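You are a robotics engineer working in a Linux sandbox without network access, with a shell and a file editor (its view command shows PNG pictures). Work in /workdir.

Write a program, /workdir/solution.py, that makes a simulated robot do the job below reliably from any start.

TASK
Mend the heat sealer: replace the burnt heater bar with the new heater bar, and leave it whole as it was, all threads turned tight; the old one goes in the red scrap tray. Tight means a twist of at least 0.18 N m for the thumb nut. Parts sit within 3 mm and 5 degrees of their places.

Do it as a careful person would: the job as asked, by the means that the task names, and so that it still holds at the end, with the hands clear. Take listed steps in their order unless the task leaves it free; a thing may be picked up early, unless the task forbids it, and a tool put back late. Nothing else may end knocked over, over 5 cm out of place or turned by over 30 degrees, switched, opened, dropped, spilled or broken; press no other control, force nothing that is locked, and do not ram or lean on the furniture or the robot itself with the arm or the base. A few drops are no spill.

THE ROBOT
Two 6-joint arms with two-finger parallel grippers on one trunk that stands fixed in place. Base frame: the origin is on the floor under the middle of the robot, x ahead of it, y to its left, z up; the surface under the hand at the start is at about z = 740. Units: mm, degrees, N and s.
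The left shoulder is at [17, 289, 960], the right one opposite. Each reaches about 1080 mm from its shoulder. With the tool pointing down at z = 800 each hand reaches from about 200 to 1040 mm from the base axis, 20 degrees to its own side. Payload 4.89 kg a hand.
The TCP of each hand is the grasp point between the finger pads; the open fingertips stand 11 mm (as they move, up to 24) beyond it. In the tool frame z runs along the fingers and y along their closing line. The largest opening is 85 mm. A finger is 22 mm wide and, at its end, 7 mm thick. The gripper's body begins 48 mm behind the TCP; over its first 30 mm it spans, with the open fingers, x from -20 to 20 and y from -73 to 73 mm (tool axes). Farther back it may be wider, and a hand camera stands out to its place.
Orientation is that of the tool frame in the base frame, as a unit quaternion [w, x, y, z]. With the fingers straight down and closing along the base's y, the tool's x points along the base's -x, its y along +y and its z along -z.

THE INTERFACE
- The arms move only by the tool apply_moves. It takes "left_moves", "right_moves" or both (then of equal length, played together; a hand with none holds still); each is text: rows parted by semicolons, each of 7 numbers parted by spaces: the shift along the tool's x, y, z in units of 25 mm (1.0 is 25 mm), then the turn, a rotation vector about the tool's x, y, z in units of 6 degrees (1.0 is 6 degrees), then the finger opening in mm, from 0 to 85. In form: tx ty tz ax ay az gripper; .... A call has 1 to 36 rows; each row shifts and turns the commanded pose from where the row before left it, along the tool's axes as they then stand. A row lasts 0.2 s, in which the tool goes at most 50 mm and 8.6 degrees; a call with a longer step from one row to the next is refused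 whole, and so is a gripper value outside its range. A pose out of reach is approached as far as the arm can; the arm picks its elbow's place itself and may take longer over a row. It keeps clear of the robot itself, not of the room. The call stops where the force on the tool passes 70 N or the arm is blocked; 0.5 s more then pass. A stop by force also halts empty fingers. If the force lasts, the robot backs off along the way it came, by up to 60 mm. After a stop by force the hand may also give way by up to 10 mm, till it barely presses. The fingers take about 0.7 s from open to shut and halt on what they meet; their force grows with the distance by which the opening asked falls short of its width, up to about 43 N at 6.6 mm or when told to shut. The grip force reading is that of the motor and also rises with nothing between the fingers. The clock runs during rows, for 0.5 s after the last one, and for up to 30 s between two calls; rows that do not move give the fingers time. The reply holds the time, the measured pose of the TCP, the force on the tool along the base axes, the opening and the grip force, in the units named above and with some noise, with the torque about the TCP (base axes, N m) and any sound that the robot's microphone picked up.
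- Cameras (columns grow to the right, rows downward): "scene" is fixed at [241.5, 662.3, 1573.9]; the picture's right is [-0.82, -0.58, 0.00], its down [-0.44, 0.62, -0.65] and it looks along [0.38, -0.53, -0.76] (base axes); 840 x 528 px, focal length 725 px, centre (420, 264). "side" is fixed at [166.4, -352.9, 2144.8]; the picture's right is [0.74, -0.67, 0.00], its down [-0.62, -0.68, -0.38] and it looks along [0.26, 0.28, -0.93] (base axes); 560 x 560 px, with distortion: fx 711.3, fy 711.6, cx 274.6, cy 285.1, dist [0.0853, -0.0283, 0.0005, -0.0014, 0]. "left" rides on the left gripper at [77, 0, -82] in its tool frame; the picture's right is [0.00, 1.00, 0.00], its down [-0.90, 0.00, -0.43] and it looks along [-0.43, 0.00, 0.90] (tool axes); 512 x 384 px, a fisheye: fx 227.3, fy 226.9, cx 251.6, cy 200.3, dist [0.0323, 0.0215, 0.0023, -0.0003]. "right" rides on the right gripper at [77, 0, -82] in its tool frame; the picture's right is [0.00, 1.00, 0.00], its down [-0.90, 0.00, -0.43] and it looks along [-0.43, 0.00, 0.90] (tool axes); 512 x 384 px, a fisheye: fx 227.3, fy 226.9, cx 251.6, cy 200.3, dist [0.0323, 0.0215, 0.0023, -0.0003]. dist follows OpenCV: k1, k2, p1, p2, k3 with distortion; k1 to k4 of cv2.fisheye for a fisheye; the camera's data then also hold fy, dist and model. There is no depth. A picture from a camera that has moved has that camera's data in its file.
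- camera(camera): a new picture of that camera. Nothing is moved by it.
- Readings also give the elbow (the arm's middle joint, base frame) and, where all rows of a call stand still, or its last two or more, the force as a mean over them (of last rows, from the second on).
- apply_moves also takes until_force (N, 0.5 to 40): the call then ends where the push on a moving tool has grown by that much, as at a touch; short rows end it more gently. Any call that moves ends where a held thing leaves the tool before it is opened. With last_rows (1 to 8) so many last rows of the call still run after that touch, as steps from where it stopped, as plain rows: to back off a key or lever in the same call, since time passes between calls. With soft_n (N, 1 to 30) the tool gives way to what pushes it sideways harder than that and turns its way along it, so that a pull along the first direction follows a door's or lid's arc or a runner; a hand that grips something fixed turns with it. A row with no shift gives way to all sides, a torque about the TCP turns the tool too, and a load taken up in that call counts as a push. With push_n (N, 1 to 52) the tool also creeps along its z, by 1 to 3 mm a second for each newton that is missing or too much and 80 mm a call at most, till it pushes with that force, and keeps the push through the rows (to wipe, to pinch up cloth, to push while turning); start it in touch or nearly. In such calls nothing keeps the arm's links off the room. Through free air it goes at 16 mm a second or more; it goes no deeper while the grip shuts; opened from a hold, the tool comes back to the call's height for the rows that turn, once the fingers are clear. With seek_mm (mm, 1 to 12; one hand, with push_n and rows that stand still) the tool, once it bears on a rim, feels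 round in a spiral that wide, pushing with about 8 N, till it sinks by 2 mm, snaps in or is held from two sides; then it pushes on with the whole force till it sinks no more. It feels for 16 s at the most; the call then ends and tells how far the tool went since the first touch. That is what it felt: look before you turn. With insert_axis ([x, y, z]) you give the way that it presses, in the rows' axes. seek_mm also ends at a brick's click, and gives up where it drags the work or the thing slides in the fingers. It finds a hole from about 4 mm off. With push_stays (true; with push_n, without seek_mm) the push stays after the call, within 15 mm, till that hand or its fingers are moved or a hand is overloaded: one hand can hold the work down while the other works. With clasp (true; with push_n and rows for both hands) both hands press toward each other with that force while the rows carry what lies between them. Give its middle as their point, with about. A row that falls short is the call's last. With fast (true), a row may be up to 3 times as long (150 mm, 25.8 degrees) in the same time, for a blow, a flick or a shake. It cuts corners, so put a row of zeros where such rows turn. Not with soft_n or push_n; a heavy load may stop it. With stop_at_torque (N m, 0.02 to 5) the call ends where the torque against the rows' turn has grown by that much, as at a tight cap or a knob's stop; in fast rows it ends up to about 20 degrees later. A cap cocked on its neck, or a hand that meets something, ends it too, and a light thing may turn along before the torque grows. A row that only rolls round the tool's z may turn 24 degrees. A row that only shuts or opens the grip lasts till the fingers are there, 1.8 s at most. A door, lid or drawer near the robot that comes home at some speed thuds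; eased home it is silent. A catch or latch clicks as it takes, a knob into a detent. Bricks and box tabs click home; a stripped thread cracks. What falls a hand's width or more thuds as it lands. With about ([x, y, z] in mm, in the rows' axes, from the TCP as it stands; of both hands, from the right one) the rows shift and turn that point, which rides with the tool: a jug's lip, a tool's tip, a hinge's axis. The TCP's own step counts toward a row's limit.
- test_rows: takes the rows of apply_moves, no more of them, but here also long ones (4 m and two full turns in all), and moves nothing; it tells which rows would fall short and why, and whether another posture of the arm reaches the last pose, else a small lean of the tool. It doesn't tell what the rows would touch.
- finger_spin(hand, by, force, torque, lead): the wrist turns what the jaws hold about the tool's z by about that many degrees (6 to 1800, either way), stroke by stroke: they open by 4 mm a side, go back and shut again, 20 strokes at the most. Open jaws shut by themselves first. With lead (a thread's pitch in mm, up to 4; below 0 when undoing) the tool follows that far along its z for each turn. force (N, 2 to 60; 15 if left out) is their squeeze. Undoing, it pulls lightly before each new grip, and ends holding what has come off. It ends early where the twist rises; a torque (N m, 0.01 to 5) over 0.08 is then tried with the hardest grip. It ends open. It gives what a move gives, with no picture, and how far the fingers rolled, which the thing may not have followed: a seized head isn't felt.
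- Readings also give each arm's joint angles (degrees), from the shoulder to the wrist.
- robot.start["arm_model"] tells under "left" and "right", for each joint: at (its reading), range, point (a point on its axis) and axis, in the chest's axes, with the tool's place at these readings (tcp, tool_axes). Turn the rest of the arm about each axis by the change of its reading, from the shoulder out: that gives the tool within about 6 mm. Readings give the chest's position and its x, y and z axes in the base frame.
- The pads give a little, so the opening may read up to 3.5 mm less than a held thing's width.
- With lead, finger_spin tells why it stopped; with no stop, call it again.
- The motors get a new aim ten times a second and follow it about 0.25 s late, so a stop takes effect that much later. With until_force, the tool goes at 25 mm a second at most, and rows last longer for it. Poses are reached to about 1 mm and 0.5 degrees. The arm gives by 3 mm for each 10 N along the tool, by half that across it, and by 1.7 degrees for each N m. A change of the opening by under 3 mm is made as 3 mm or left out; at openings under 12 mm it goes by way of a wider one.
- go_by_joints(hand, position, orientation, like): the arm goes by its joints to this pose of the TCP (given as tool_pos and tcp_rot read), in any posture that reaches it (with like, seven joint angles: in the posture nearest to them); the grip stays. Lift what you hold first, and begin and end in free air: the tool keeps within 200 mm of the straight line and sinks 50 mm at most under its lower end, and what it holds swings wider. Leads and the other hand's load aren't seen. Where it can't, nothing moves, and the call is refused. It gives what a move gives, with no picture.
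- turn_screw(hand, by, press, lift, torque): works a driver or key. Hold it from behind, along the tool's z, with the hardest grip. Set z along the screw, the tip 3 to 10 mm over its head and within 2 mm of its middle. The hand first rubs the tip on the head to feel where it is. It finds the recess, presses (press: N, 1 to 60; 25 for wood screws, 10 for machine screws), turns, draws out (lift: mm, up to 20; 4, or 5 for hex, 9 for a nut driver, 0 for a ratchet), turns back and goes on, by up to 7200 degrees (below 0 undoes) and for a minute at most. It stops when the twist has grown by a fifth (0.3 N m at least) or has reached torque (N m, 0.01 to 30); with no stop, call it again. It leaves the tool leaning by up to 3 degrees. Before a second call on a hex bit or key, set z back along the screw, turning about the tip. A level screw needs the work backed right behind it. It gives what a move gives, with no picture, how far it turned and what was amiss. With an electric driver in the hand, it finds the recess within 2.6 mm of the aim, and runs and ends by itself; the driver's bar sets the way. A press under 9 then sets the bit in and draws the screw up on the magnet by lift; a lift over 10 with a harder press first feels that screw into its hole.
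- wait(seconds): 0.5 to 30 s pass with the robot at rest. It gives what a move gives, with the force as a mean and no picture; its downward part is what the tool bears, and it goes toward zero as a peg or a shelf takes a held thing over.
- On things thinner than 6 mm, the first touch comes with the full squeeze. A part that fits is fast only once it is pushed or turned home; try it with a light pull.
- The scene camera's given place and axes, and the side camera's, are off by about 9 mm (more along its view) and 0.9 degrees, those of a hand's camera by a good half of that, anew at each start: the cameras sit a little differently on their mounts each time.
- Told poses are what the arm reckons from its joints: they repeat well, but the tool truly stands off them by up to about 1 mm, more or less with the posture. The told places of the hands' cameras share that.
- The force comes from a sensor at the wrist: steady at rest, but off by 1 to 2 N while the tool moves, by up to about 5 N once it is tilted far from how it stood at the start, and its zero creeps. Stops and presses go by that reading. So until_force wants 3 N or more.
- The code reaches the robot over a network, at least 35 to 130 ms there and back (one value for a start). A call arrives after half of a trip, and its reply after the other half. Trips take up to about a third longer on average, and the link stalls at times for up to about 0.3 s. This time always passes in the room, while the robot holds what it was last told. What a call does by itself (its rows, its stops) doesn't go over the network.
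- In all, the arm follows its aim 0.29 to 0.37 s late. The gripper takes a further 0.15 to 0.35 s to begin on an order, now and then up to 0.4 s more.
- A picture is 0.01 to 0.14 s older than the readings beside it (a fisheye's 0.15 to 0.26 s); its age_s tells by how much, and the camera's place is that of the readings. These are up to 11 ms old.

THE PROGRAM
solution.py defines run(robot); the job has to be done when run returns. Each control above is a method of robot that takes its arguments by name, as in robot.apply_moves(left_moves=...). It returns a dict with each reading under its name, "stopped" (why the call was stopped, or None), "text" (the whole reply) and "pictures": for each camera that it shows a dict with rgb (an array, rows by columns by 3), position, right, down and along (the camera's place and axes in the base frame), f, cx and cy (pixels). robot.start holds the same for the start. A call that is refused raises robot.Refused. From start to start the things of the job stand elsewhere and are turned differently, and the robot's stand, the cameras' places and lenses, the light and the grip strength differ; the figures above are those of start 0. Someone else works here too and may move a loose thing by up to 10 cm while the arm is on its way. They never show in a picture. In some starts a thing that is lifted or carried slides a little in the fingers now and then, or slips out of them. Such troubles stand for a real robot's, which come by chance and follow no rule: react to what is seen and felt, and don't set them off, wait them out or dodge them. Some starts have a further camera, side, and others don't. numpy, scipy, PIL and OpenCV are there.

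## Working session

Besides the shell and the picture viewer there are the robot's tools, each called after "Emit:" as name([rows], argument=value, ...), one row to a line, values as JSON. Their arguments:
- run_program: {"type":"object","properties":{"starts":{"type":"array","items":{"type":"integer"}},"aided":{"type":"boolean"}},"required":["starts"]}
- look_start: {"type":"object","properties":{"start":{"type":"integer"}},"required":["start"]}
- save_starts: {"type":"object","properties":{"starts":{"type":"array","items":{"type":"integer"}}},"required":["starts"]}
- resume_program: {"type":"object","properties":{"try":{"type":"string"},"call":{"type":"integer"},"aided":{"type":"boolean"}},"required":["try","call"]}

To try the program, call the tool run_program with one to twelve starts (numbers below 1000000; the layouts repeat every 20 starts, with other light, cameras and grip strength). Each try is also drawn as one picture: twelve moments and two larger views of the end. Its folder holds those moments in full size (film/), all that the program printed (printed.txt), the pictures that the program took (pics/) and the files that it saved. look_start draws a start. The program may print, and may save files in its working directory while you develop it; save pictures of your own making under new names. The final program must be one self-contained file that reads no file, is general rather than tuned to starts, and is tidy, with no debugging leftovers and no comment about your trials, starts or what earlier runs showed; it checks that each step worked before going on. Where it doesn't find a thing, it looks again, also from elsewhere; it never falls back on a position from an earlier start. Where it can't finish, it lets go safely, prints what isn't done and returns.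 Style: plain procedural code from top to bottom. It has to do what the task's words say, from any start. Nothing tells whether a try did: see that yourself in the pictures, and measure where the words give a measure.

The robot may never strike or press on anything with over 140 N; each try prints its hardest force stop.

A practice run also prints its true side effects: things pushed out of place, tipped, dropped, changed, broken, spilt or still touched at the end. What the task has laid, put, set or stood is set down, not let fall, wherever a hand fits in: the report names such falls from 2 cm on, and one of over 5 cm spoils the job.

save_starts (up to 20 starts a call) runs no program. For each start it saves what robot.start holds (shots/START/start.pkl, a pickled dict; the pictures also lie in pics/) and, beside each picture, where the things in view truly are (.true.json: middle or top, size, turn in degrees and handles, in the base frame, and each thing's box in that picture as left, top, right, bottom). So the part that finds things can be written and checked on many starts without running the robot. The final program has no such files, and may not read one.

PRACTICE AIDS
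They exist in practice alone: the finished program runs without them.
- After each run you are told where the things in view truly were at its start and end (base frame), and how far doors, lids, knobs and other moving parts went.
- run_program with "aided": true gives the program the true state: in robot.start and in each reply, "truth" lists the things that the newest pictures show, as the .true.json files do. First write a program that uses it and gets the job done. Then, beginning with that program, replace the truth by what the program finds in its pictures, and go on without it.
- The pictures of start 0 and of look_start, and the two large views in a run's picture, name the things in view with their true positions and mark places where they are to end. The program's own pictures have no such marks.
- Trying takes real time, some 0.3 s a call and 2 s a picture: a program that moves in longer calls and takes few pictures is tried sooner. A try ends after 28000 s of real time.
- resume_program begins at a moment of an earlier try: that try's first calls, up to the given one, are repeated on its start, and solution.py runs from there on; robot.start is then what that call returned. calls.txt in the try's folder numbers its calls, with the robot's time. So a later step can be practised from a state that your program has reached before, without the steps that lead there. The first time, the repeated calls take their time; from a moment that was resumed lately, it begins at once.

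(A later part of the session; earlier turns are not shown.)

```bash
cd /workdir; cat src/00_head.py src/05_arms.py
```

```text
"""Mend the heat sealer.

Two thumb nuts hold a cover and the heater bar on two studs. The nuts come off and wait on the sealer's
deck, the cover waits on the table, the burnt bar goes into the scrap tray, and the new bar, the cover and
the nuts go back on. All places come from the cameras and from touch. A part that slips is looked for,
set upright and taken again. Units are mm, degrees, N and N m.
"""
import cv2
import numpy as np
from scipy.ndimage import gaussian_filter1d
from scipy.optimize import least_squares
from scipy.spatial.transform import Rotation

UP = np.array([0.0, 0.0, 1.0])

# The robot.
OTHER = {'left': 'right', 'right': 'left'}
SIDE = {'left': 1, 'right': -1}
REST_PLACE = np.array([330.0, 560.0, 1060.0])
FINGERTIP = 23.8            # how far the shut fingertips stand beyond the TCP
FINGER_HALF = 11.0
HOLD = 26.5                 # how far the TCP stands over the underside of a held part
SIDEWAYS_GIVE = 0.15        # mm for each newton
ENOUGH_ROOM = 3.0           # round the gripper
HAND_GAP = 48.0             # between the hands when one takes a part from the other

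# The sealer, in its own frame: the origin is on its deck midway between the studs, x points to the hinge.
USUAL_TABLE = 740.0
DECK = 56.0                 # over the table
SEALER_NEAR, SEALER_FAR, SEALER_HALF, SEALER_ROUND = -130.0, 185.0, 42.0, 6.0
STUD_X, STUD_TIP, THREAD, PITCH = 85.0, 24.0, 4.8, 0.8
LANE = 29.0                 # how far beside its stud a nut waits
CARRY = 66.0                # height of the TCP at which a held part clears the studs and nuts
SEALER_BOXES = [((-130, -42, -56), (185, 42, 0)), ((140, -30, 0), (190, 30, 70)),
                ((165, -25, 70), (260, 25, 170)), ((215, -25, 170), (330, 25, 300))]

# The parts.
NUTS = {'near nut': -STUD_X, 'far nut': STUD_X}
WIDTH = {'near nut': 25.6, 'far nut': 25.6, 'cover': 22.2, 'burnt bar': 16.0, 'new bar': 16.0}
HEIGHT = {'near nut': 17.0, 'far nut': 17.0, 'cover': 14.0, 'burnt bar': 12.0, 'new bar': 12.0}
LENGTH = 194.0
HEATER_SIZE, TAPE_SIZE = (151.0, 3.9), (136.4, 19.0)
BAR_HOLE, COVER_HOLE, NUT_BORE = 3.3, 3.6, 2.8               # radii
NUT_BODY = [(12.8, 0.0, -10.7), (6.0, -10.7, -17.0)]        # radius, top and bottom of its head and its boss
NUT_RESTS = (0, 42, 90, 180)                                # the tilts at which it can lie
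HEAD_MIDDLE = np.array([0.0, 0.0, -5.35])
TRAY_SIZE, TRAY_FLOOR = np.array([250.0, 110.0, 30.0]), 4.0

# Turning the nuts.
STROKE = 180.0
SEATED_TWIST, LEAST_TWIST, TIGHT_TWIST = 0.12, 0.23, 0.29

# Pictures.
PATTERN_REACH = 180
USUAL_WOOD = (160, 135, 102)
EDGE_STRENGTH = 2.5
GOOD_FIT = 0.55
LESS_BLUE, LESS_BROWN, ANY_CHANGE = (1, 0, -1), (-0.4, 0, 1), (0, 0, 0)
DARKER, LIGHTER = (-0.4, -0.2, -0.4), (0.4, 0.2, 0.4)

ATTEMPTS = 10

state = {}      # the robot, its last reply, and what is known of the sealer, the tray and the table
arms = {}       # for each hand: the pose and opening last asked for, and what it holds and how far off its middle
mounts = {}     # for each hand: how its camera sits off the stated place
places = {}     # for each part: its last known pose, in the sealer's frame
seats = {}      # for each part: its pose when it is fitted, in the sealer's frame
status = {}     # for each part: 'fitted', 'loose', 'laid aside', 'fallen' or 'scrapped'


class Setback(Exception):
    """A step did not work."""


# ---------------------------------------------------------------- moving the arms

def reading(hand, name):
    return np.array(state['reply'][f'{hand}_{name}'], float)


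def tool_pose(hand):
    """The measured place and axes of the tool."""
    w, x, y, z = reading(hand, 'tcp_rot')
    return reading(hand, 'tool_pos'), Rotation.from_quat([x, y, z, w]).as_matrix()


def pointing_down(yaw):
    """Tool axes with the fingers straight down; at yaw 0 they close along the base's y."""
    return turn_z(yaw) @ np.diag([-1.0, 1.0, -1.0])


def leaning(yaw, angle):
    """Tool axes that lean from straight down about the closing line, so that the camera's side rises."""
    return pointing_down(yaw) @ Rotation.from_euler('y', angle, degrees=True).as_matrix()


def yaw_of(axes):
    return np.degrees(np.arctan2(-axes[0, 1], axes[1, 1]))


def rows_to(hand, place=None, axes=None, step=30.0):
    """Rows that take the hand straight to a pose, by at most step millimetres a row."""
    arm = arms[hand]
    place = arm['place'] if place is None else np.array(place, float)
    axes = arm['axes'] if axes is None else axes
    shift, turn = place - arm['place'], Rotation.from_matrix(arm['axes'].T @ axes).as_rotvec()
    count = int(max(1, np.ceil(np.linalg.norm(shift) / step), np.ceil(np.degrees(np.linalg.norm(turn)) / 8)))
    rows = []
    for i in range(count):
        now = arm['axes'] @ Rotation.from_rotvec(turn * i / count).as_matrix()
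        rows.append([*(shift @ now / count / 25), *(np.degrees(turn) / count / 6), arm['opening']])
    if np.linalg.norm(shift) > 60:
        arm['readings'] = 0
    arm['place'], arm['axes'] = place, axes
    return rows


def rise_rows(hand, height, step=30.0):
    return rows_to(hand, arms[hand]['place'] + height * UP, step=step)


def roll_rows(hand, angle, step=23.0):
    """Rows that turn the downward tool about its own axis, anticlockwise as seen from above."""
    arm = arms[hand]
    count = int(np.ceil(abs(angle) / step))
    arm['axes'] = arm['axes'] @ turn_z(-angle)
    return [[0, 0, 0, 0, 0, -angle / count / 6, arm['opening']] for _ in range(count)]


def still_rows(hand, count=2):
    return [[0, 0, 0, 0, 0, 0, arms[hand]['opening']]] * count


def grip_rows(hand, opening):
    arms[hand]['opening'] = opening
    return still_rows(hand, 1)


def play(hand, rows, touching=False, **options):
    """Run rows and tell whether they were stopped. Losing the held part or hitting something is a setback.

    Rows are steps from the arm's own aim, which can't be read. So the record of that aim is drawn toward
    the measured pose whenever the hand stands free.
    """
    arm = arms[hand]
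    for first in range(0, len(rows), 36):
        text = '; '.join(' '.join(f'{value:.5f}' for value in row) for row in rows[first:first + 36])
        state['reply'] = state['robot'].apply_moves(**{f'{hand}_moves': text}, **options)
        stopped = state['reply']['stopped']
        if stopped:
            break
    place, axes = tool_pose(hand)
    if stopped or 'push_n' in options or np.linalg.norm(place - arm['place']) > 15:
        arm.update(place=place, axes=axes, readings=0)
    elif not touching:
        arm['readings'] += 1
        weight = max(0.3, 1 / arm['readings'])
        arm['place'] = arm['place'] + weight * (place - arm['place'])
        arm['axes'] = arm['axes'] @ Rotation.from_rotvec(
            weight * Rotation.from_matrix(arm['axes'].T @ axes).as_rotvec()).as_matrix()
    if arm['holds'] and reading(hand, 'grip_width') < 8:
        lost, arm['holds'] = arm['holds'], None
        note(lost, 'fallen', grounded(lost, np.r_[place, yaw_of(axes), 0]))
        raise Setback(f'the {lost} slipped out of the fingers')
    if stopped and not options:
        raise Setback(f'the {hand} hand was stopped: {stopped}')
    return bool(stopped)


def go(hand, place, axes=None, step=30.0):
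    """Go straight to a pose through free air and come to rest."""
    play(hand, rows_to(hand, place, axes, step) + still_rows(hand))
    if np.linalg.norm(tool_pose(hand)[0] - place) > 15:
        raise Setback(f'the {hand} hand does not reach its place')


def settle(hand, place, axes):
    """Go to a pose nearby as exactly as the arm can."""
    for height in (2, 1, 0):
        go(hand, place + height * UP, axes)


def lower(hand, height, force=5.0, step=2.0):
    """Sink to a height of the TCP, and tell whether a touch ended it first."""
    arm = arms[hand]
    return play(hand, rise_rows(hand, height - arm['place'][2], step), touching=True, until_force=force)


def grip(hand, opening):
    play(hand, grip_rows(hand, opening) + still_rows(hand, 1), touching=True)


def travel(hand, place, yaw):
    """Go to a place at a height that clears the sealer, keeping away from its hinge and raised arm."""
    sealer, arm = state['sealer'], arms[hand]
    start, goal = to_own(sealer, arm['place']), to_own(sealer, place)
    height = max(start[2], goal[2], CARRY)
    step = 24.0 if arm['holds'] else 35.0
    rows = rise_rows(hand, height - start[2], step)
    if max(start[0], goal[0]) > 50 and abs(start[1] - goal[1]) > 45:
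        rows += rows_to(hand, to_base(sealer, [min(start[0], 40), start[1], height]), step=step)
        rows += rows_to(hand, to_base(sealer, [min(goal[0], 40), goal[1], height]), pointing_down(yaw), step)
    rows += rows_to(hand, to_base(sealer, [goal[0], goal[1], height]), pointing_down(yaw), step)
    play(hand, rows + still_rows(hand, 1) + rows_to(hand, place, step=step) + still_rows(hand))


def withdraw(hand, distance):
    """Draw the hand back along its fingers."""
    go(hand, arms[hand]['place'] - distance * arms[hand]['axes'][:, 2])


def rest(hand):
    """Take the hand up, back and out to its own side."""
    goal, arm = REST_PLACE * [1, SIDE[hand], 1], arms[hand]
    if np.linalg.norm(arm['place'] - goal) > 15:
        withdraw(hand, 50)
        x, y, height = np.maximum(arm['place'], [-np.inf, -np.inf, goal[2] - 100])
        rows = rows_to(hand, [x, y, height]) + rows_to(hand, [goal[0] + 60, y, height], pointing_down(0))
        play(hand, rows + rows_to(hand, goal, step=40.0) + still_rows(hand))
```

```bash
cd /workdir; cat src/10_vision.py
```

```text
# ---------------------------------------------------------------- cameras

def make_view(picture, hand=None):
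    """A picture together with what is needed to project into it."""
    axes = np.column_stack([picture['right'], picture['down'], picture['along']])
    view = {'colours': picture['rgb'].astype(np.float32) + 4, 'hand': hand,
            'place': np.array(picture['position'], float), 'axes': Rotation.from_matrix(axes).as_matrix(),
            'focal': np.array([picture['f'], picture.get('fy', picture['f'])]),
            'centre': np.array([picture['cx'], picture['cy']]) - 0.5,
            'dist': np.array(picture.get('dist', np.zeros(5)), float),
            'fisheye': picture.get('model') == 'fisheye'}
    if hand:
        view['tool_place'], view['tool_axes'] = tool_pose(hand)
        view['opening'] = reading(hand, 'grip_width')
    return view


def look(hand):
    """A new view from the hand's camera."""
    return make_view(state['robot'].camera(camera=hand)['pictures'][hand], hand)


def camera_pose(view):
    """Place and axes of the view's camera, corrected for how it sits on its mount."""
    mount = mounts.get(view['hand'], np.zeros(6))
    turn = Rotation.from_rotvec(np.radians(mount[3:])).as_matrix()
    return view['place'] + view['axes'] @ mount[:3], view['axes'] @ turn


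def project(view, points):
    """Pixels (column, row) of points given in the base frame."""
    place, axes = camera_pose(view)
    rays = (points - place) @ axes
    k = view['dist']
    if view['fisheye']:
        off_axis = np.maximum(np.linalg.norm(rays[..., :2], axis=-1), 1e-9)
        angle = np.minimum(np.arctan2(off_axis, rays[..., 2]), 1.6)
        scale = angle * np.polyval([k[3], k[2], k[1], k[0], 1], angle ** 2) / off_axis
    else:
        depth = np.maximum(rays[..., 2], 1.0)
        spread = np.minimum((rays[..., :2] ** 2).sum(-1) / depth ** 2, 1.0)
        scale = np.polyval([k[1], k[0], 1], spread) / depth
    return rays[..., :2] * scale[..., None] * view['focal'] + view['centre']


def in_sight(view, points):
    """Which points lie inside the picture and are not hidden by the camera's own gripper."""
    pixels = project(view, points)
    rows, columns = view['colours'].shape[:2]
    seen = (pixels > 3).all(-1) & (pixels < [columns - 4, rows - 4]).all(-1)
    if view['hand']:
        seen &= np.linalg.norm(pixels - [columns / 2, rows / 2], axis=-1) < 0.49 * columns
        eye = (camera_pose(view)[0] - view['tool_place']) @ view['tool_axes']
        rays = (points - view['tool_place']) @ view['tool_axes'] - eye
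        run = np.minimum(rays[..., 0], -1e-3)
        front, back = (13 - eye[0]) / run, np.minimum((-12 - eye[0]) / run, 1)
        depth = eye[2] + front * rays[..., 2]
        inner, outer = [np.abs(eye[1] + part * rays[..., 1]) - view['opening'] / 2 for part in (back, front)]
        tip = np.interp(view['opening'], [30, 60, 85], [28, 23, 16])
        finger = (depth < tip) & (inner > -1.5) & (outer < np.interp(tip - depth, [0, 25, 45], [20, 35, 90]))
        seen &= ~((front < 1) & (finger | (depth < -50)))
    return seen


def sample(view, pixels):
    """Colours at a grid of pixels."""
    return cv2.remap(view['colours'], pixels.astype(np.float32), None, cv2.INTER_LINEAR, borderMode=cv2.BORDER_REPLICATE)


def turn_z(yaw):
    return Rotation.from_euler('z', yaw, degrees=True).as_matrix()


def axes_of(pose):
    """The axes of a thing; its pose is x, y, z of the middle of its top, its yaw and its pitch."""
    return Rotation.from_euler('ZY', pose[3:5], degrees=True).as_matrix()


def to_base(pose, points):
    """Points of a thing's own frame in the base frame."""
    return np.asarray(points, float) @ axes_of(pose).T + pose[:3]


def to_own(pose, points):
    """Points of the base frame in a thing's own frame."""
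    return (np.asarray(points, float) - pose[:3]) @ axes_of(pose)


# ---------------------------------------------------------------- coarse search

def over_deck(points, margin=0.0):
    """Which points of the sealer's frame lie over or under its deck."""
    x, y = points[..., 0], points[..., 1]
    return (x > SEALER_NEAR - margin) & (x < SEALER_FAR + margin) & (np.abs(y) < SEALER_HALF + margin)


def behind_sealer(view, points):
    """Which points below the deck are hidden by it."""
    eye, own = to_own(state['sealer'], camera_pose(view)[0]), to_own(state['sealer'], points)
    return (own[..., 2] < -10) & over_deck(own - (eye - own) * own[..., 2:] / (eye[2] - own[..., 2:]))


def search(views, centre, radius, height, feature, score, yaws):
    """The best few matches of a pattern of boxes in the views, laid over each other as a map at the given height.

    feature turns colours into one number; score gets a function that gives the mean of that
    number in a box (x0, x1, y0, y1) of the thing's own frame. Returns scores and poses, the best first.
    """
    step = 2.0 if radius <= 150 else 3.0 if radius < 300 else 4.0
    margin = int(PATTERN_REACH / step)
    half = int(radius / step) + margin
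    size = 2 * half + 1
    ticks = (np.arange(size) - half) * step
    grid = np.stack(np.broadcast_arrays(ticks[None] + centre[0], ticks[:, None] + centre[1], height), -1)
    layers = np.zeros((size, size, 2), np.float32)
    for view in views:
        seen = in_sight(view, grid) & ~behind_sealer(view, grid)
        layers += np.dstack([feature(sample(view, project(view, grid))) * seen, seen])
    inner = ticks[margin:size - margin]
    beyond = np.hypot(inner[None], inner[:, None]) > radius
    matches = []
    for yaw in yaws:
        sums = cv2.integral(cv2.warpAffine(layers, cv2.getRotationMatrix2D((half, half), float(yaw), 1), (size, size)),
                            sdepth=cv2.CV_32F)

        def box(x0, x1, y0, y1):
            x0, y0 = [int(np.floor(low / step)) + 1 + margin for low in (x0, y0)]
            x1, y1 = [int(np.ceil(high / step)) + margin for high in (x1, y1)]
            n = len(inner)
            total = (sums[y1:y1 + n, x1:x1 + n] - sums[y0:y0 + n, x1:x1 + n]
                     - sums[y1:y1 + n, x0:x0 + n] + sums[y0:y0 + n, x0:x0 + n])
            enough = total[..., 1] > 0.6 * (x1 - x0) * (y1 - y0)
            return np.where(enough, total[..., 0] / np.maximum(total[..., 1], 1e-3), np.nan)

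        scores = np.nan_to_num(score(box), nan=-np.inf)
        scores[beyond] = -np.inf
        for _ in range(4):
            row, column = np.unravel_index(np.argmax(scores), scores.shape)
            if scores[row, column] > 0:
                x, y, _ = turn_z(yaw) @ [inner[column], inner[row], 0]
                matches.append((float(scores[row, column]), np.array([centre[0] + x, centre[1] + y, height, yaw, 0])))
            scores[np.hypot(inner[None] - inner[column], inner[:, None] - inner[row]) < 24] = -np.inf
    return distinct(matches)


def distinct(matches):
    """The best few matches that lie apart from each other."""
    best = []
    for match in sorted(matches, key=lambda each: -each[0]):
        if len(best) < 5 and all(np.linalg.norm(match[1][:2] - pose[:2]) > 16 for _, pose in best):
            best.append(match)
    return best


def blueness(rgb):
    return np.clip((np.log(rgb[..., 2] / rgb[..., 0]) + 0.05) / 0.25, 0, 1)


def redness(rgb):
    return np.clip((np.log(rgb[..., 0] * rgb[..., 2] / rgb[..., 1] ** 2) - 0.2) / 0.25, 0, 1) * (rgb[..., 0] > rgb[..., 2])


def ramp(values, low, high):
    return np.clip((values - low) / (high - low), 0, 1)


def wood(rgb):
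    """The usual colour of the table among some colours."""
    ratio = np.log(rgb[..., 0] / rgb[..., 2])
    return np.median(np.vstack([USUAL_WOOD, rgb[(ratio > 0.2) & (ratio < 0.7)]]), 0)


def warmth(rgb):
    """How much warmer than the table the colours are."""
    red, _, blue = wood(rgb)
    return np.log(rgb[..., 0] / rgb[..., 2] * blue / red)


def greyness(rgb):
    return np.interp(warmth(rgb), [-0.78, -0.6, -0.24, -0.07], [0, 1, 1, 0]) * ramp(rgb.max(-1), 40, 80)


def grey_or_tape(rgb):
    return greyness(rgb) + ramp(warmth(rgb), 0.1, 0.25) * (1 - redness(rgb))


def darkness(rgb):
    """How much darker than the table the colours are; the tray's red and the sealer's blue count as light."""
    shade = np.maximum(np.log(wood(rgb).max() / rgb.max(-1)), 0)
    return shade - redness(rgb) - np.clip(2 * np.log(rgb[..., 2] / rgb[..., 0]) - 0.4, 0, 0.6)


def sealer_score(box):
    """A blue block whose near end and two sides border on something else."""
    inside = [box(-126, -104, -36, 36), box(-100, 0, -38, -18), box(-100, 0, 18, 38),
              box(0, 100, -38, -18), box(0, 100, 18, 38)]
    outside = [box(-158, -134, -36, 36), box(-120, 60, -70, -46), box(-120, 60, 46, 70)]
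    return np.mean(inside, 0) - np.mean(outside, 0)


def tray_score(box):
    """A red rectangle of the tray's size."""
    inside = [box(-120, -40, -50, 50), box(-40, 40, -50, 50), box(40, 120, -50, 50)]
    outside = [box(-145, -127, -50, 50), box(127, 145, -50, 50), box(-110, 110, -75, -57), box(-110, 110, 57, 75)]
    return np.mean(inside, 0) - np.nan_to_num(outside, nan=0.3).mean(0)


def strip_score(box):
    """A strip of a bar's length that stands out from its flanks all along, and stops at both ends."""
    cuts = np.linspace(-LENGTH / 2 + 3, LENGTH / 2 - 3, 6)
    cores = [box(a, b, -6, 6) for a, b in zip(cuts, cuts[1:])]
    flanks = [(box(a, b, 12, 20), box(a, b, -20, -12)) for a, b in zip(cuts, cuts[1:])]
    steps = [core - (np.fmax(*sides) + np.fmin(*sides)) / 2 for core, sides in zip(cores, flanks)]
    ends = [box(x - 8, x + 8, -6, 6) - box(1.22 * x - 6, 1.22 * x + 6, -6, 6) for x in (-87, 87)]
    weakest = np.min(steps, 0)
    return 0.5 * weakest + np.minimum(0.5 * np.mean(steps, 0) + 0.5 * np.minimum(*ends) + 0.25 * np.add(*ends), 4 * weakest)


def nut_score(box):
    """A dark spot of the nut's size with lighter ground on at least three sides."""
    sides = np.sort([box(19, 27, -9, 9), box(-27, -19, -9, 9), box(-9, 9, 19, 27), box(-9, 9, -27, -19)], 0)
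    return box(-9, 9, -9, 9) - (sides[2] + sides[3]) / 2


# ---------------------------------------------------------------- fine fits
#
# A shape lists outline points in a thing's own frame, one to a row, with three numbers each for the place,
# the direction of the outline, the outward direction, and how the colour changes on the way outward.

def outline(points, along, outward, change):
    return np.hstack([np.broadcast_to(each, points.shape) for each in (points, along, outward, change)])


def line_shape(start, end, count, outward, change):
    """A straight piece of outline in the top of a thing."""
    outward = np.array([*outward, 0.0])
    return outline(np.linspace([*start, 0], [*end, 0], count), np.cross(outward, UP), outward, change)


def box_shape(length, width, change, counts=(40, 12)):
    """A rectangle in the top of a thing, without its corners."""
    x, y, gap = length / 2, width / 2, min(1.5, width / 4)
    return np.vstack([line_shape((2 - x, s * y), (x - 2, s * y), counts[0], (0, s), change) for s in (-1, 1)]
                     + [line_shape((s * x, gap - y), (s * x, y - gap), counts[1], (s, 0), change) for s in (-1, 1)])


def ring_shape(x, radius, count, change):
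    """A circle in the top of a thing."""
    angles = (np.arange(count) + 0.5) * 2 * np.pi / count
    rays = np.column_stack([np.cos(angles), np.sin(angles), 0 * angles])
    return outline([x, 0, 0] + radius * rays, np.cross(rays, UP), rays, change)


def sealer_shape(eye):
    """The skyline of the rounded top edges of the sealer's body, as seen from a point above it."""
    shape = np.vstack([line_shape((SEALER_NEAR + 12, s * SEALER_HALF), (125, s * SEALER_HALF), 50, (0, s), LESS_BLUE)
                       for s in (-1, 1)] + [line_shape((SEALER_NEAR, -30), (SEALER_NEAR, 30), 30, (-1, 0), LESS_BLUE)])
    outward = shape[:, 6:9]
    core = shape[:, :3] - SEALER_ROUND * (outward + UP)
    slope = np.arctan2(((core - eye) * outward).sum(1), eye[2] - core[:, 2])[:, None]
    shape[:, :3] = core + SEALER_ROUND * (np.cos(slope) * outward + np.sin(slope) * UP)
    return shape


def new_bar_shape(eye):
    """The white bar with its two holes and its grey heater strip."""
    return np.vstack([box_shape(LENGTH, WIDTH['new bar'], DARKER), box_shape(*HEATER_SIZE, LIGHTER, (30, 4))]
                     + [ring_shape(x, BAR_HOLE, 16, LIGHTER) for x in NUTS.values()])


def cover_shape(eye):
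    """The brown tape of the cover, and its steel ends, which may look lighter or darker than the ground.

    From afar the thin steel rim blurs into the tape, so the tape looks narrower; its far half is left out.
    """
    blur = max(np.linalg.norm(eye) - 100, 0) / 300
    tape = box_shape(TAPE_SIZE[0], TAPE_SIZE[1] - 2 * blur, LESS_BROWN)
    ends = box_shape(LENGTH, WIDTH['cover'], ANY_CHANGE, (60, 8))
    return np.vstack([tape[(tape[:, 0] * eye[0] > 0) | (tape[:, 6] != 0)], ends[np.abs(ends[:, 0]) > TAPE_SIZE[0] / 2 + 3]]
                     + [ring_shape(x, COVER_HOLE - blur, 12, ANY_CHANGE) for x in NUTS.values()])


def skyline_shape(eye, width, height, change):
    """The skyline of a plain bar: its top edges, but the bottom edges of the faces that are seen."""
    shape = box_shape(LENGTH, width, change)
    shape[:, 2] -= height * (((eye - shape[:, :3]) * shape[:, 6:9]).sum(1) > 0)
    return shape


def burnt_bar_shape(eye):
    return skyline_shape(eye, WIDTH['burnt bar'], HEIGHT['burnt bar'], LIGHTER)


def cylinder_shape(eye, radius, top, bottom):
    """The skyline of a dark cylinder about the z axis: rims between a seen and an unseen face, and its flanks."""
    pieces = []
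    for height, way in ((top, 1), (bottom, -1)):
        rim = ring_shape(0, radius, int(4 * radius), LIGHTER)
        rim[:, 2], rim[:, 8] = height, way
        pieces.append(rim[(rim[:, 6:8] @ eye[:2] > radius) != (way * (eye[2] - height) > 0)])
    if np.hypot(*eye[:2]) > 0.4 * abs(eye[2]):
        for way in (-1, 1):
            angle = np.arctan2(eye[1], eye[0]) + way * np.arccos(radius / np.hypot(*eye[:2]))
            ray = np.array([np.cos(angle), np.sin(angle), 0])
            pieces.append(outline(radius * ray + np.linspace(top, bottom, 7)[1:-1, None] * UP, UP, ray, LIGHTER))
    return np.vstack(pieces)


def nut_shape(eye):
    """The skyline of a thumb nut's head and boss, and from nearby its bore, where an end faces the eye."""
    pieces = []
    if np.linalg.norm(eye) < 250 and abs(eye[2]) > 0.7 * np.linalg.norm(eye):
        pieces.append(ring_shape(0, NUT_BORE, 16, 2 * np.array(LIGHTER)))
        pieces[0][:, 2] = 0 if eye[2] > 0 else NUT_BODY[1][2]
    for body, (radius, top, bottom) in (NUT_BODY, NUT_BODY[::-1]):
        shape = cylinder_shape(eye, *body)
        sight = shape[:, None, :3] + np.linspace(-30, 30, 61)[:, None] * eye / np.linalg.norm(eye)
        within = (np.hypot(sight[..., 0], sight[..., 1]) < radius + 0.5) & (sight[..., 2] < top + 0.5) & (sight[..., 2] > bottom - 0.5)
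        pieces.append(shape[~within.any(1)])
    return np.vstack(pieces)


def find_edges(view, pose, shape, reach):
    """The strongest edge near each outline point, looking up to reach pixels along its normal.

    Returns the pixels found, the normals, and which of the points gave an edge.
    """
    points = to_base(pose, shape[:, :3])
    pixels = project(view, points)
    along, outward = [project(view, to_base(pose, shape[:, :3] + 0.5 * shape[:, i:i + 3])) - pixels for i in (3, 6)]
    along /= np.maximum(np.linalg.norm(along, axis=1, keepdims=True), 1e-9)
    normals = along[:, ::-1] * [1, -1]
    normals *= np.sign((outward * normals).sum(1))[:, None]
    offsets = np.arange(-reach - 1, reach + 1.01, 0.25)
    lines = pixels[:, None] + offsets[None, :, None] * normals[:, None]
    profile = np.mean([sample(view, lines + s * along[:, None]) for s in (-0.8, 0, 0.8)], 0)
    change = 4 * gaussian_filter1d(profile, 3.0, axis=1, order=1, mode='nearest')
    strength = np.where(shape[:, 9:].any(1)[:, None], (change * shape[:, None, 9:]).sum(-1), np.abs(change).mean(-1))
    peak = np.argmax(strength[:, 3:-3], 1) + 3
    before, top, after = [strength[np.arange(len(peak)), peak + i] for i in (-1, 0, 1)]
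    shift = 0.25 * np.clip(0.5 * (after - before) / np.maximum(2 * top - before - after, 1e-6), -1, 1)
    good = (top > EDGE_STRENGTH) & (top >= before) & (top >= after) & in_sight(view, points)
    return pixels + (offsets[peak] + shift)[:, None] * normals, normals, good


def fit_pose(views, shape_from, guess, leeway, reaches):
    """Fit a thing's pose so that its shape lies on the edges in the views.

    leeway tells how far each number may be expected to lie from the guess. Six further numbers after the
    pose's five fit the camera's seat on its mount too. Returns the pose and the share of the outline that
    lies on an edge, for the worst of its lengthwise part, its crosswise part and each kind of colour change.
    """
    guess, leeway = np.array(guess, float), np.array(leeway, float)

    def pose_of(steps):
        numbers = guess + steps * leeway
        if len(numbers) > 5:
            mounts[views[0]['hand']] = numbers[5:]
        return numbers[:5]

    def gaps(steps):
        pose = pose_of(steps)
        return np.concatenate([((project(view, to_base(pose, shape[:, :3])) - found) * normals).sum(1)
                               for view, shape, (found, normals, _) in zip(views, shapes, edges)])

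    steps = np.zeros(len(guess))
    for reach in reaches:
        pose = pose_of(steps)
        shapes = [shape_from(to_own(pose, camera_pose(view)[0])) for view in views]
        edges = [find_edges(view, pose, shape, reach) for view, shape in zip(views, shapes)]
        good = np.concatenate([edge[2] for edge in edges])
        steps = least_squares(lambda trial: np.r_[gaps(trial)[good], 0.4 * trial], steps,
                              loss='cauchy', f_scale=max(0.2 * reach, 0.7), max_nfev=20).x
    pose, hits = pose_of(steps), good & (np.abs(gaps(steps)) < 1.0)
    seen = np.concatenate([in_sight(view, to_base(pose, shape[:, :3])) for view, shape in zip(views, shapes)])
    rows = np.vstack(shapes)
    crosswise = np.abs(rows[:, 4]) > 0.7
    kinds = [crosswise, ~crosswise] + [(rows[:, 9:] == change).all(1) for change in np.unique(rows[:, 9:], axis=0)]
    return pose, min((hits & kind).sum() / max((seen & kind).sum(), 0.3 * kind.sum(), 1) for kind in kinds)


# For each part: the feature, score and turns of its search, the least score of a match, and its shape.
ALL_TURNS = range(-90, 90, 3)
PATTERN = {'near nut': (darkness, nut_score, [0]), 'far nut': (darkness, nut_score, [0]),
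           'cover': (grey_or_tape, strip_score, ALL_TURNS), 'burnt bar': (darkness, strip_score, ALL_TURNS),
           'new bar': (greyness, strip_score, ALL_TURNS)}
LEAST_SCORE = {'near nut': 0.4, 'far nut': 0.4, 'cover': 0.7, 'burnt bar': 0.7, 'new bar': 0.7}
SHAPE = {'near nut': nut_shape, 'far nut': nut_shape, 'cover': cover_shape, 'burnt bar': burnt_bar_shape,
         'new bar': new_bar_shape}
```

```bash
cd /workdir; cat src/20_find.py
```

```text
# ---------------------------------------------------------------- finding the sealer and the tray

def table_height():
    return state['sealer'][2] - DECK


def in_tray(point, margin=0.0):
    return 'tray' in state and (np.abs(to_own(state['tray'], point[:3])[:2]) < TRAY_SIZE[:2] / 2 + margin).all()


def ground_under(point):
    """The height of the deck, the tray's floor or the table under a point."""
    if over_deck(to_own(state['sealer'], point[:3])):
        return state['sealer'][2]
    return table_height() + TRAY_FLOOR * in_tray(point)


def spot_sealer(view, centre, radius):
    """The score and rough pose of the sealer in a view."""
    matches = search([view], centre, radius, state['sealer'][2], blueness, sealer_score, range(-40, 41, 4))
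    return matches[0] if matches else (0, None)


def first_guesses(pictures):
    """Places to look for the sealer: those that the first pictures suggest, then all along the table."""
    found = [spot_sealer(make_view(picture, name if name in SIDE else None), (520, 0), 400)
             for name, picture in pictures.items()]
    found = sorted([each for each in found if each[0] > 0.4], key=lambda each: -each[0])
    return [pose for _, pose in found] + [np.array([480.0, y]) for y in (0, -200, 200)]


def find_sealer(hand, guesses):
    """Look down on each guessed place in turn, till the sealer is seen well."""
    for guess in guesses:
        for _ in range(3):
            lookout = [min(guess[0], 620) - 10, guess[1], table_height() + 290]
            place = arms[hand]['place']
            play(hand, rows_to(hand, [min(place[0], lookout[0]), place[1], max(place[2], lookout[2] - 80)])
                 + rows_to(hand, lookout, pointing_down(0)) + still_rows(hand))
            view = look(hand)
            score, pose = spot_sealer(view, guess, 250)
            if score < 0.5:
                break
            fitted, share = fit_pose([view], sealer_shape, pose, [5, 5, 15, 2, 0], (12, 5, 2))
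            if np.linalg.norm(pose[:2] - guess[:2]) < 45 and share > GOOD_FIT:
                state['sealer'][[0, 1, 3]] = fitted[[0, 1, 3]]
                return
            guess = pose
    raise Setback('the sealer was not found')


def calibration_views(hand):
    """Views of the sealer from several sides, each with the camera over its middle line."""
    views = []
    for x, height, yaw in [(-70, 104, 0), (-40, 94, 80), (-40, 94, -80), (-85, 72, 0)]:
        yaw += state['sealer'][3]
        go(hand, to_base(state['sealer'], [x, 0, height]) + turn_z(yaw) @ [77, 0, 0], pointing_down(yaw))
        views.append(look(hand))
    return views


def fit_mount(hand, views):
    """Fit the camera's seat on its mount and the sealer's pose together."""
    pose, share = fit_pose(views, sealer_shape, np.r_[state['sealer'], np.zeros(6)],
                           [8, 8, 0, 3, 0, 5, 5, 8, 0.7, 0.7, 0.7], (20, 10, 4, 2))
    if share < 0.7:
        raise Setback('the views of the sealer do not agree')
    state['sealer'] = pose


def feel(hand, top):
    """Touch a place from above with the shut fingers, and tell how much higher than that the thing there is."""
    expected = top[:3] + FINGERTIP * UP
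    travel(hand, expected + 22 * UP, state['sealer'][3])
    grip(hand, 0)
    felt = lower(hand, expected[2] - 22, force=4, step=1.0)
    excess = tool_pose(hand)[0][2] - expected[2]
    go(hand, expected + 25 * UP)
    if not felt:
        raise Setback('nothing was felt where a part of the sealer should be')
    return excess


def bring_in(hand, guesses):
    """Bring the hand over the sealer and calibrate its camera on it.

    While the near nut is still on, a touch on it gives the height of the deck.
    """
    if hand not in state['calibrated']:
        mounts.pop(hand, None)
    find_sealer(hand, guesses)
    if hand not in state['calibrated']:
        views = calibration_views(hand)
        fit_mount(hand, views)
        if not state['calibrated']:
            state['sealer'][2] += feel(hand, seat_of('near nut'))
            fit_mount(hand, views)
        state['calibrated'].append(hand)


def hover(hand):
    """Stand over the middle of the sealer and measure its pose anew. Returns the view."""
    for height in (CARRY, CARRY, CARRY + 100, CARRY, CARRY):
        travel(hand, to_base(state['sealer'], [-8, 0, height]), state['sealer'][3])
        view = look(hand)
        pose, share = fit_pose([view], sealer_shape, state['sealer'], [5, 5, 0, 2, 0], (12, 5, 2))
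        if share < GOOD_FIT:
            score, rough = spot_sealer(view, state['sealer'], 150)
            if score > 0.5:
                pose, share = fit_pose([view], sealer_shape, rough, [5, 5, 0, 2, 0], (12, 5, 2))
        if share > GOOD_FIT:
            moved = np.abs(pose - state['sealer']).max()
            state['sealer'] = pose
            if moved < 5 and height == CARRY:
                return view
    raise Setback('the sealer was not seen')


def lookouts(hand):
    """Places high over the table from which all the ground round the sealer is seen."""
    spots = [(0, 180), (20, 0), (20, -170), (130, 250), (-90, 300), (-110, 80), (-110, -130), (40, 400)]
    return [to_base(state['sealer'], [x, SIDE[hand] * y, 220]) for x, y in spots]


def spot_tray(view):
    """Note the pose of the tray, and tell whether the view shows it."""
    matches = search([view], view['tool_place'], 250, table_height() + TRAY_SIZE[2] / 2, redness, tray_score, ALL_TURNS)
    if not matches or matches[0][0] < 0.6:
        return False
    state['tray'] = matches[0][1]
    return True


def find_tray(hand):
    """Look for the scrap tray from one lookout after another."""
    grip(hand, 85)
    for place in lookouts(hand):
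        travel(hand, place, state['sealer'][3])
        if spot_tray(look(hand)):
            return
    raise Setback('the scrap tray was not found')


# ---------------------------------------------------------------- finding the parts

def note(part, condition, pose):
    """Keep in mind how and where a part lies."""
    status[part] = condition
    places[part] = np.r_[to_own(state['sealer'], pose[:3]), pose[3] - state['sealer'][3], 0]


def in_base(pose):
    """A pose of the sealer's frame in the base frame."""
    return np.r_[to_base(state['sealer'], pose[:3]), pose[3] + state['sealer'][3], 0]


def last_pose(part):
    return in_base(places[part])


def seat_of(part):
    return in_base(seats[part])


def grounded(part, pose):
    """The pose of a part that lies upright on the ground under a pose."""
    return np.r_[pose[:2], ground_under(pose) + HEIGHT[part], pose[3], 0]


def footprint(part):
    return np.array([WIDTH[part] if part in NUTS else LENGTH, WIDTH[part]])


def is_near(part, pose, margin):
    """Whether a pose lies within a margin of where a part is known to be."""
    return status[part] != 'fallen' and (np.abs(to_own(last_pose(part), pose[:3])[:2]) < footprint(part) / 2 + margin).all()


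def is_taken(part, pose):
    """Whether a match lies on a known thing, or a shadow, that can look like the part."""
    x, y, _ = to_own(state['sealer'], pose[:3])
    if x > 135 and abs(y) < 50 or in_tray(pose, 5) and not (part == 'burnt bar' and in_tray(pose, -5)):
        return True
    if part in NUTS:
        return np.hypot(abs(x) - STUD_X, y) < 12 or any(is_near(other, pose, 5) for other in {*NUTS, 'burnt bar'} - {part})
    return part == 'burnt bar' and (is_near('cover', pose, 20) or is_near('new bar', pose, 20))


def candidates(views, part, centre, radius):
    """Rough poses at which the views show the like of a part, on or over the table or the deck; the likeliest first."""
    matches = [(score - np.linalg.norm(pose[:2] - centre[:2]) / 300, pose + [0, 0, 5, 0, 0])
               for ground in (table_height(), state['sealer'][2]) for height in ((12,) if part in NUTS else (9, 21, 33))
               for score, pose in search(views, centre, radius, ground + height, *PATTERN[part])
               if score > LEAST_SCORE[part] and abs(ground_under(pose) - ground) < 20 and not is_taken(part, pose)]
    return [pose for _, pose in distinct(matches)]


def upright_pose(view, part, guesses):
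    """The exact pose of a part if it lies upright on the ground at one of the guesses, or else None."""
    leeway = [5, 5, 0, 0 if part in NUTS else 3, 0]
    fits = [fit_pose([view], SHAPE[part], grounded(part, guess), leeway, (7, 4, 2)) for guess in guesses]
    pose, share = max(fits, key=lambda fit: fit[1])
    return pose if share > GOOD_FIT else None


def spot_part(view, part, guess):
    """The pose of a part near a guess, or None, and whether it lies upright. Only then is the pose exact."""
    roughs = candidates([view], part, guess, 90)
    pose = upright_pose(view, part, [guess] + roughs)
    if pose is not None:
        return pose, True
    for rough in roughs:
        others = [upright_pose(view, other, [rough, last_pose(other)])
                  for other in ('cover', 'new bar') if other != part and other in places and part not in NUTS]
        if not any(other is not None and abs(to_own(other, rough[:3])[1]) < 13 and np.linalg.norm((other - rough)[:2]) < 45
                   and abs(np.sin(np.radians(other[3] - rough[3]))) < 0.1 for other in others):
            return rough, False
    return None, False


def inspect(hand, part, guess):
    """Spot a part from straight above, with the hand turned as for a grip."""
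    grip(hand, 45)
    for _ in range(4):
        points = obstacles(part)
        _, yaw, _ = plan_grip(points, part, guess)
        place, yaw, _ = roomiest(points, [(guess[:3] + height * UP, yaw) for height in (78, 120)], 55)
        travel(hand, place, yaw)
        pose, upright = spot_part(look(hand), part, guess)
        if pose is None or np.linalg.norm(pose[:2] - guess[:2]) < 8:
            return pose, upright
        guess = pose
    return None, False


def survey(hand, part, centre):
    """Look at the table and the deck round a place from three sides. Returns rough poses of the part."""
    x, y, _ = to_own(state['sealer'], centre[:3])
    grip(hand, 85)
    views = []
    for aside in (100, 0, -100):
        travel(hand, to_base(state['sealer'], [min(x + 10, 90), y + aside, 180]), state['sealer'][3])
        views.append(look(hand))
    return candidates(views, part, centre, 230)


def find_part(hand, part):
    """The pose of a loose part and whether it lies upright: look at its last place, round that, and then all over."""
    known = [last_pose(part)] if part in places else []
    for centre in [None] * (part in places and status[part] != 'fallen') + known + lookouts(hand):
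        for guess in known if centre is None else survey(hand, part, centre):
            pose, upright = inspect(hand, part, guess)
            if pose is None or not upright and any(np.linalg.norm((pose - miss)[:2]) < 6 for miss in state['misses']):
                continue
            if part in NUTS and status[part] == 'laid aside' and np.linalg.norm((pose - known[0])[:3]) < 2.5:
                pose = known[0]
            note(part, 'loose', pose)
            return pose, upright
    raise Setback(f'the {part} was not found')


def is_seated(hand, part):
    """Whether a bar or the cover is seen on its seat, or a nut is felt on its stud."""
    grip(hand, 45)
    view, seat = hover(hand), seat_of(part)
    if part in NUTS:
        seat[2] += feel(hand, seat)
        seated = seat[2] > seat_of(part)[2] - 2
    else:
        pose, share = fit_pose([view], SHAPE[part], seat, [3, 3, 4, 1, 2], (8, 4, 2))
        seated = share > GOOD_FIT and np.abs(pose - seat).max() < 3
    if seated:
        note(part, 'fitted', seat)
    return seated


def resting_nut(head, yaw, tilt):
    """The pose of a nut on the ground, with its head over a place and its top tilted toward a yaw."""
    pose = np.array([*head[:2], ground_under(head), yaw, tilt])
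    sine, cosine = np.sin(np.radians(tilt)), np.cos(np.radians(tilt))
    pose[:2] -= (axes_of(pose) @ HEAD_MIDDLE)[:2]
    pose[2] += max(radius * sine - z * cosine for radius, *ends in NUT_BODY for z in ends)
    return pose


def tipped_pose(hand, nut, rough):
    """The pose of a nut that may have tipped over, from three views."""
    views = []
    for yaw in (-80, 0, 80):
        travel(hand, rough[:3] + 90 * UP, state['sealer'][3] + yaw)
        views.append(look(hand))
    heads = candidates(views, nut, rough, 30) + [rough]
    fits = [fit_pose(views, nut_shape, resting_nut(heads[0], yaw, tilt), [5, 5, 1, 20 * (tilt % 180 > 0), 0], (10, 6, 3, 2))
            for tilt in NUT_RESTS for yaw in (range(0, 360, 30) if tilt % 180 else [0])]
    return max(fits, key=lambda fit: fit[1])[0]


def held_pose(view, part):
    """The pose of a bar or the cover between the fingers."""
    yaw = yaw_of(view['tool_axes'])
    best, nominal = (None, 0), view['tool_place'] + (HEIGHT[part] - HOLD) * UP
    for slide, pitch in [(0, 0), (6, 0), (-6, 0), (0, 8), (0, -8), (13, 0), (-13, 0), (0, 16), (0, -16)]:
        guess = np.r_[nominal + turn_z(yaw) @ [slide, 0, 0], yaw, pitch]
        best = max(best, fit_pose([view], SHAPE[part], guess, [4, 2, 4, 1, 4], (9, 4, 2, 2)), key=lambda fit: fit[1])
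        if best[1] > 0.8:
            break
    if best[1] < GOOD_FIT:
        raise Setback(f'the {part} does not sit well in the fingers')
    return best[0]


def find_free_places(hand, aside=130):
    """Note places on bare table with room for a bar and the fingers, about so far beside the sealer's axis."""
    sealer, step = state['sealer'], 4.0
    grip(hand, 85)
    travel(hand, lookouts(hand)[0], sealer[3])
    view = look(hand)
    own = np.stack(np.broadcast_arrays(np.arange(-220, 260, step)[:, None],
                                       SIDE[hand] * np.arange(60, 520, step)[None], -DECK), -1)
    grid = to_base(sealer, own)
    seen = in_sight(view, grid)
    tones = cv2.GaussianBlur(np.log(sample(view, project(view, grid))), (0, 0), 0.8)
    hues = tones[..., :2] - tones[..., 1:]
    odd = np.abs(hues - np.median(hues[seen], 0)).max(-1) > 0.09
    edgy = cv2.morphologyEx(tones[..., 1], cv2.MORPH_GRADIENT, np.ones((3, 3))) > 0.35
    clutter = cv2.morphologyEx((odd | edgy).astype(np.uint8), cv2.MORPH_OPEN, np.ones((2, 2)))
    bare = np.pad(seen & (clutter == 0), 1).astype(np.uint8)
    room = step * cv2.distanceTransform(bare, cv2.DIST_L2, 5)[1:-1, 1:-1]
    room = cv2.erode(room, np.ones((int((LENGTH - 50) / step), 1)))
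    cost = np.linalg.norm(own[..., :2] - [0, SIDE[hand] * aside], axis=-1) + 15 * np.maximum(60 - room, 0)
    cost[room < 35] = np.inf
    state['free'] = []
    while len(state['free']) < 3 and np.isfinite(cost.min()):
        state['free'].append(grid[np.unravel_index(np.argmin(cost), cost.shape)])
        cost[np.linalg.norm(grid - state['free'][-1], axis=-1) < 60] = np.inf
    if not state['free']:
        raise Setback('there is no free place on the table')
```

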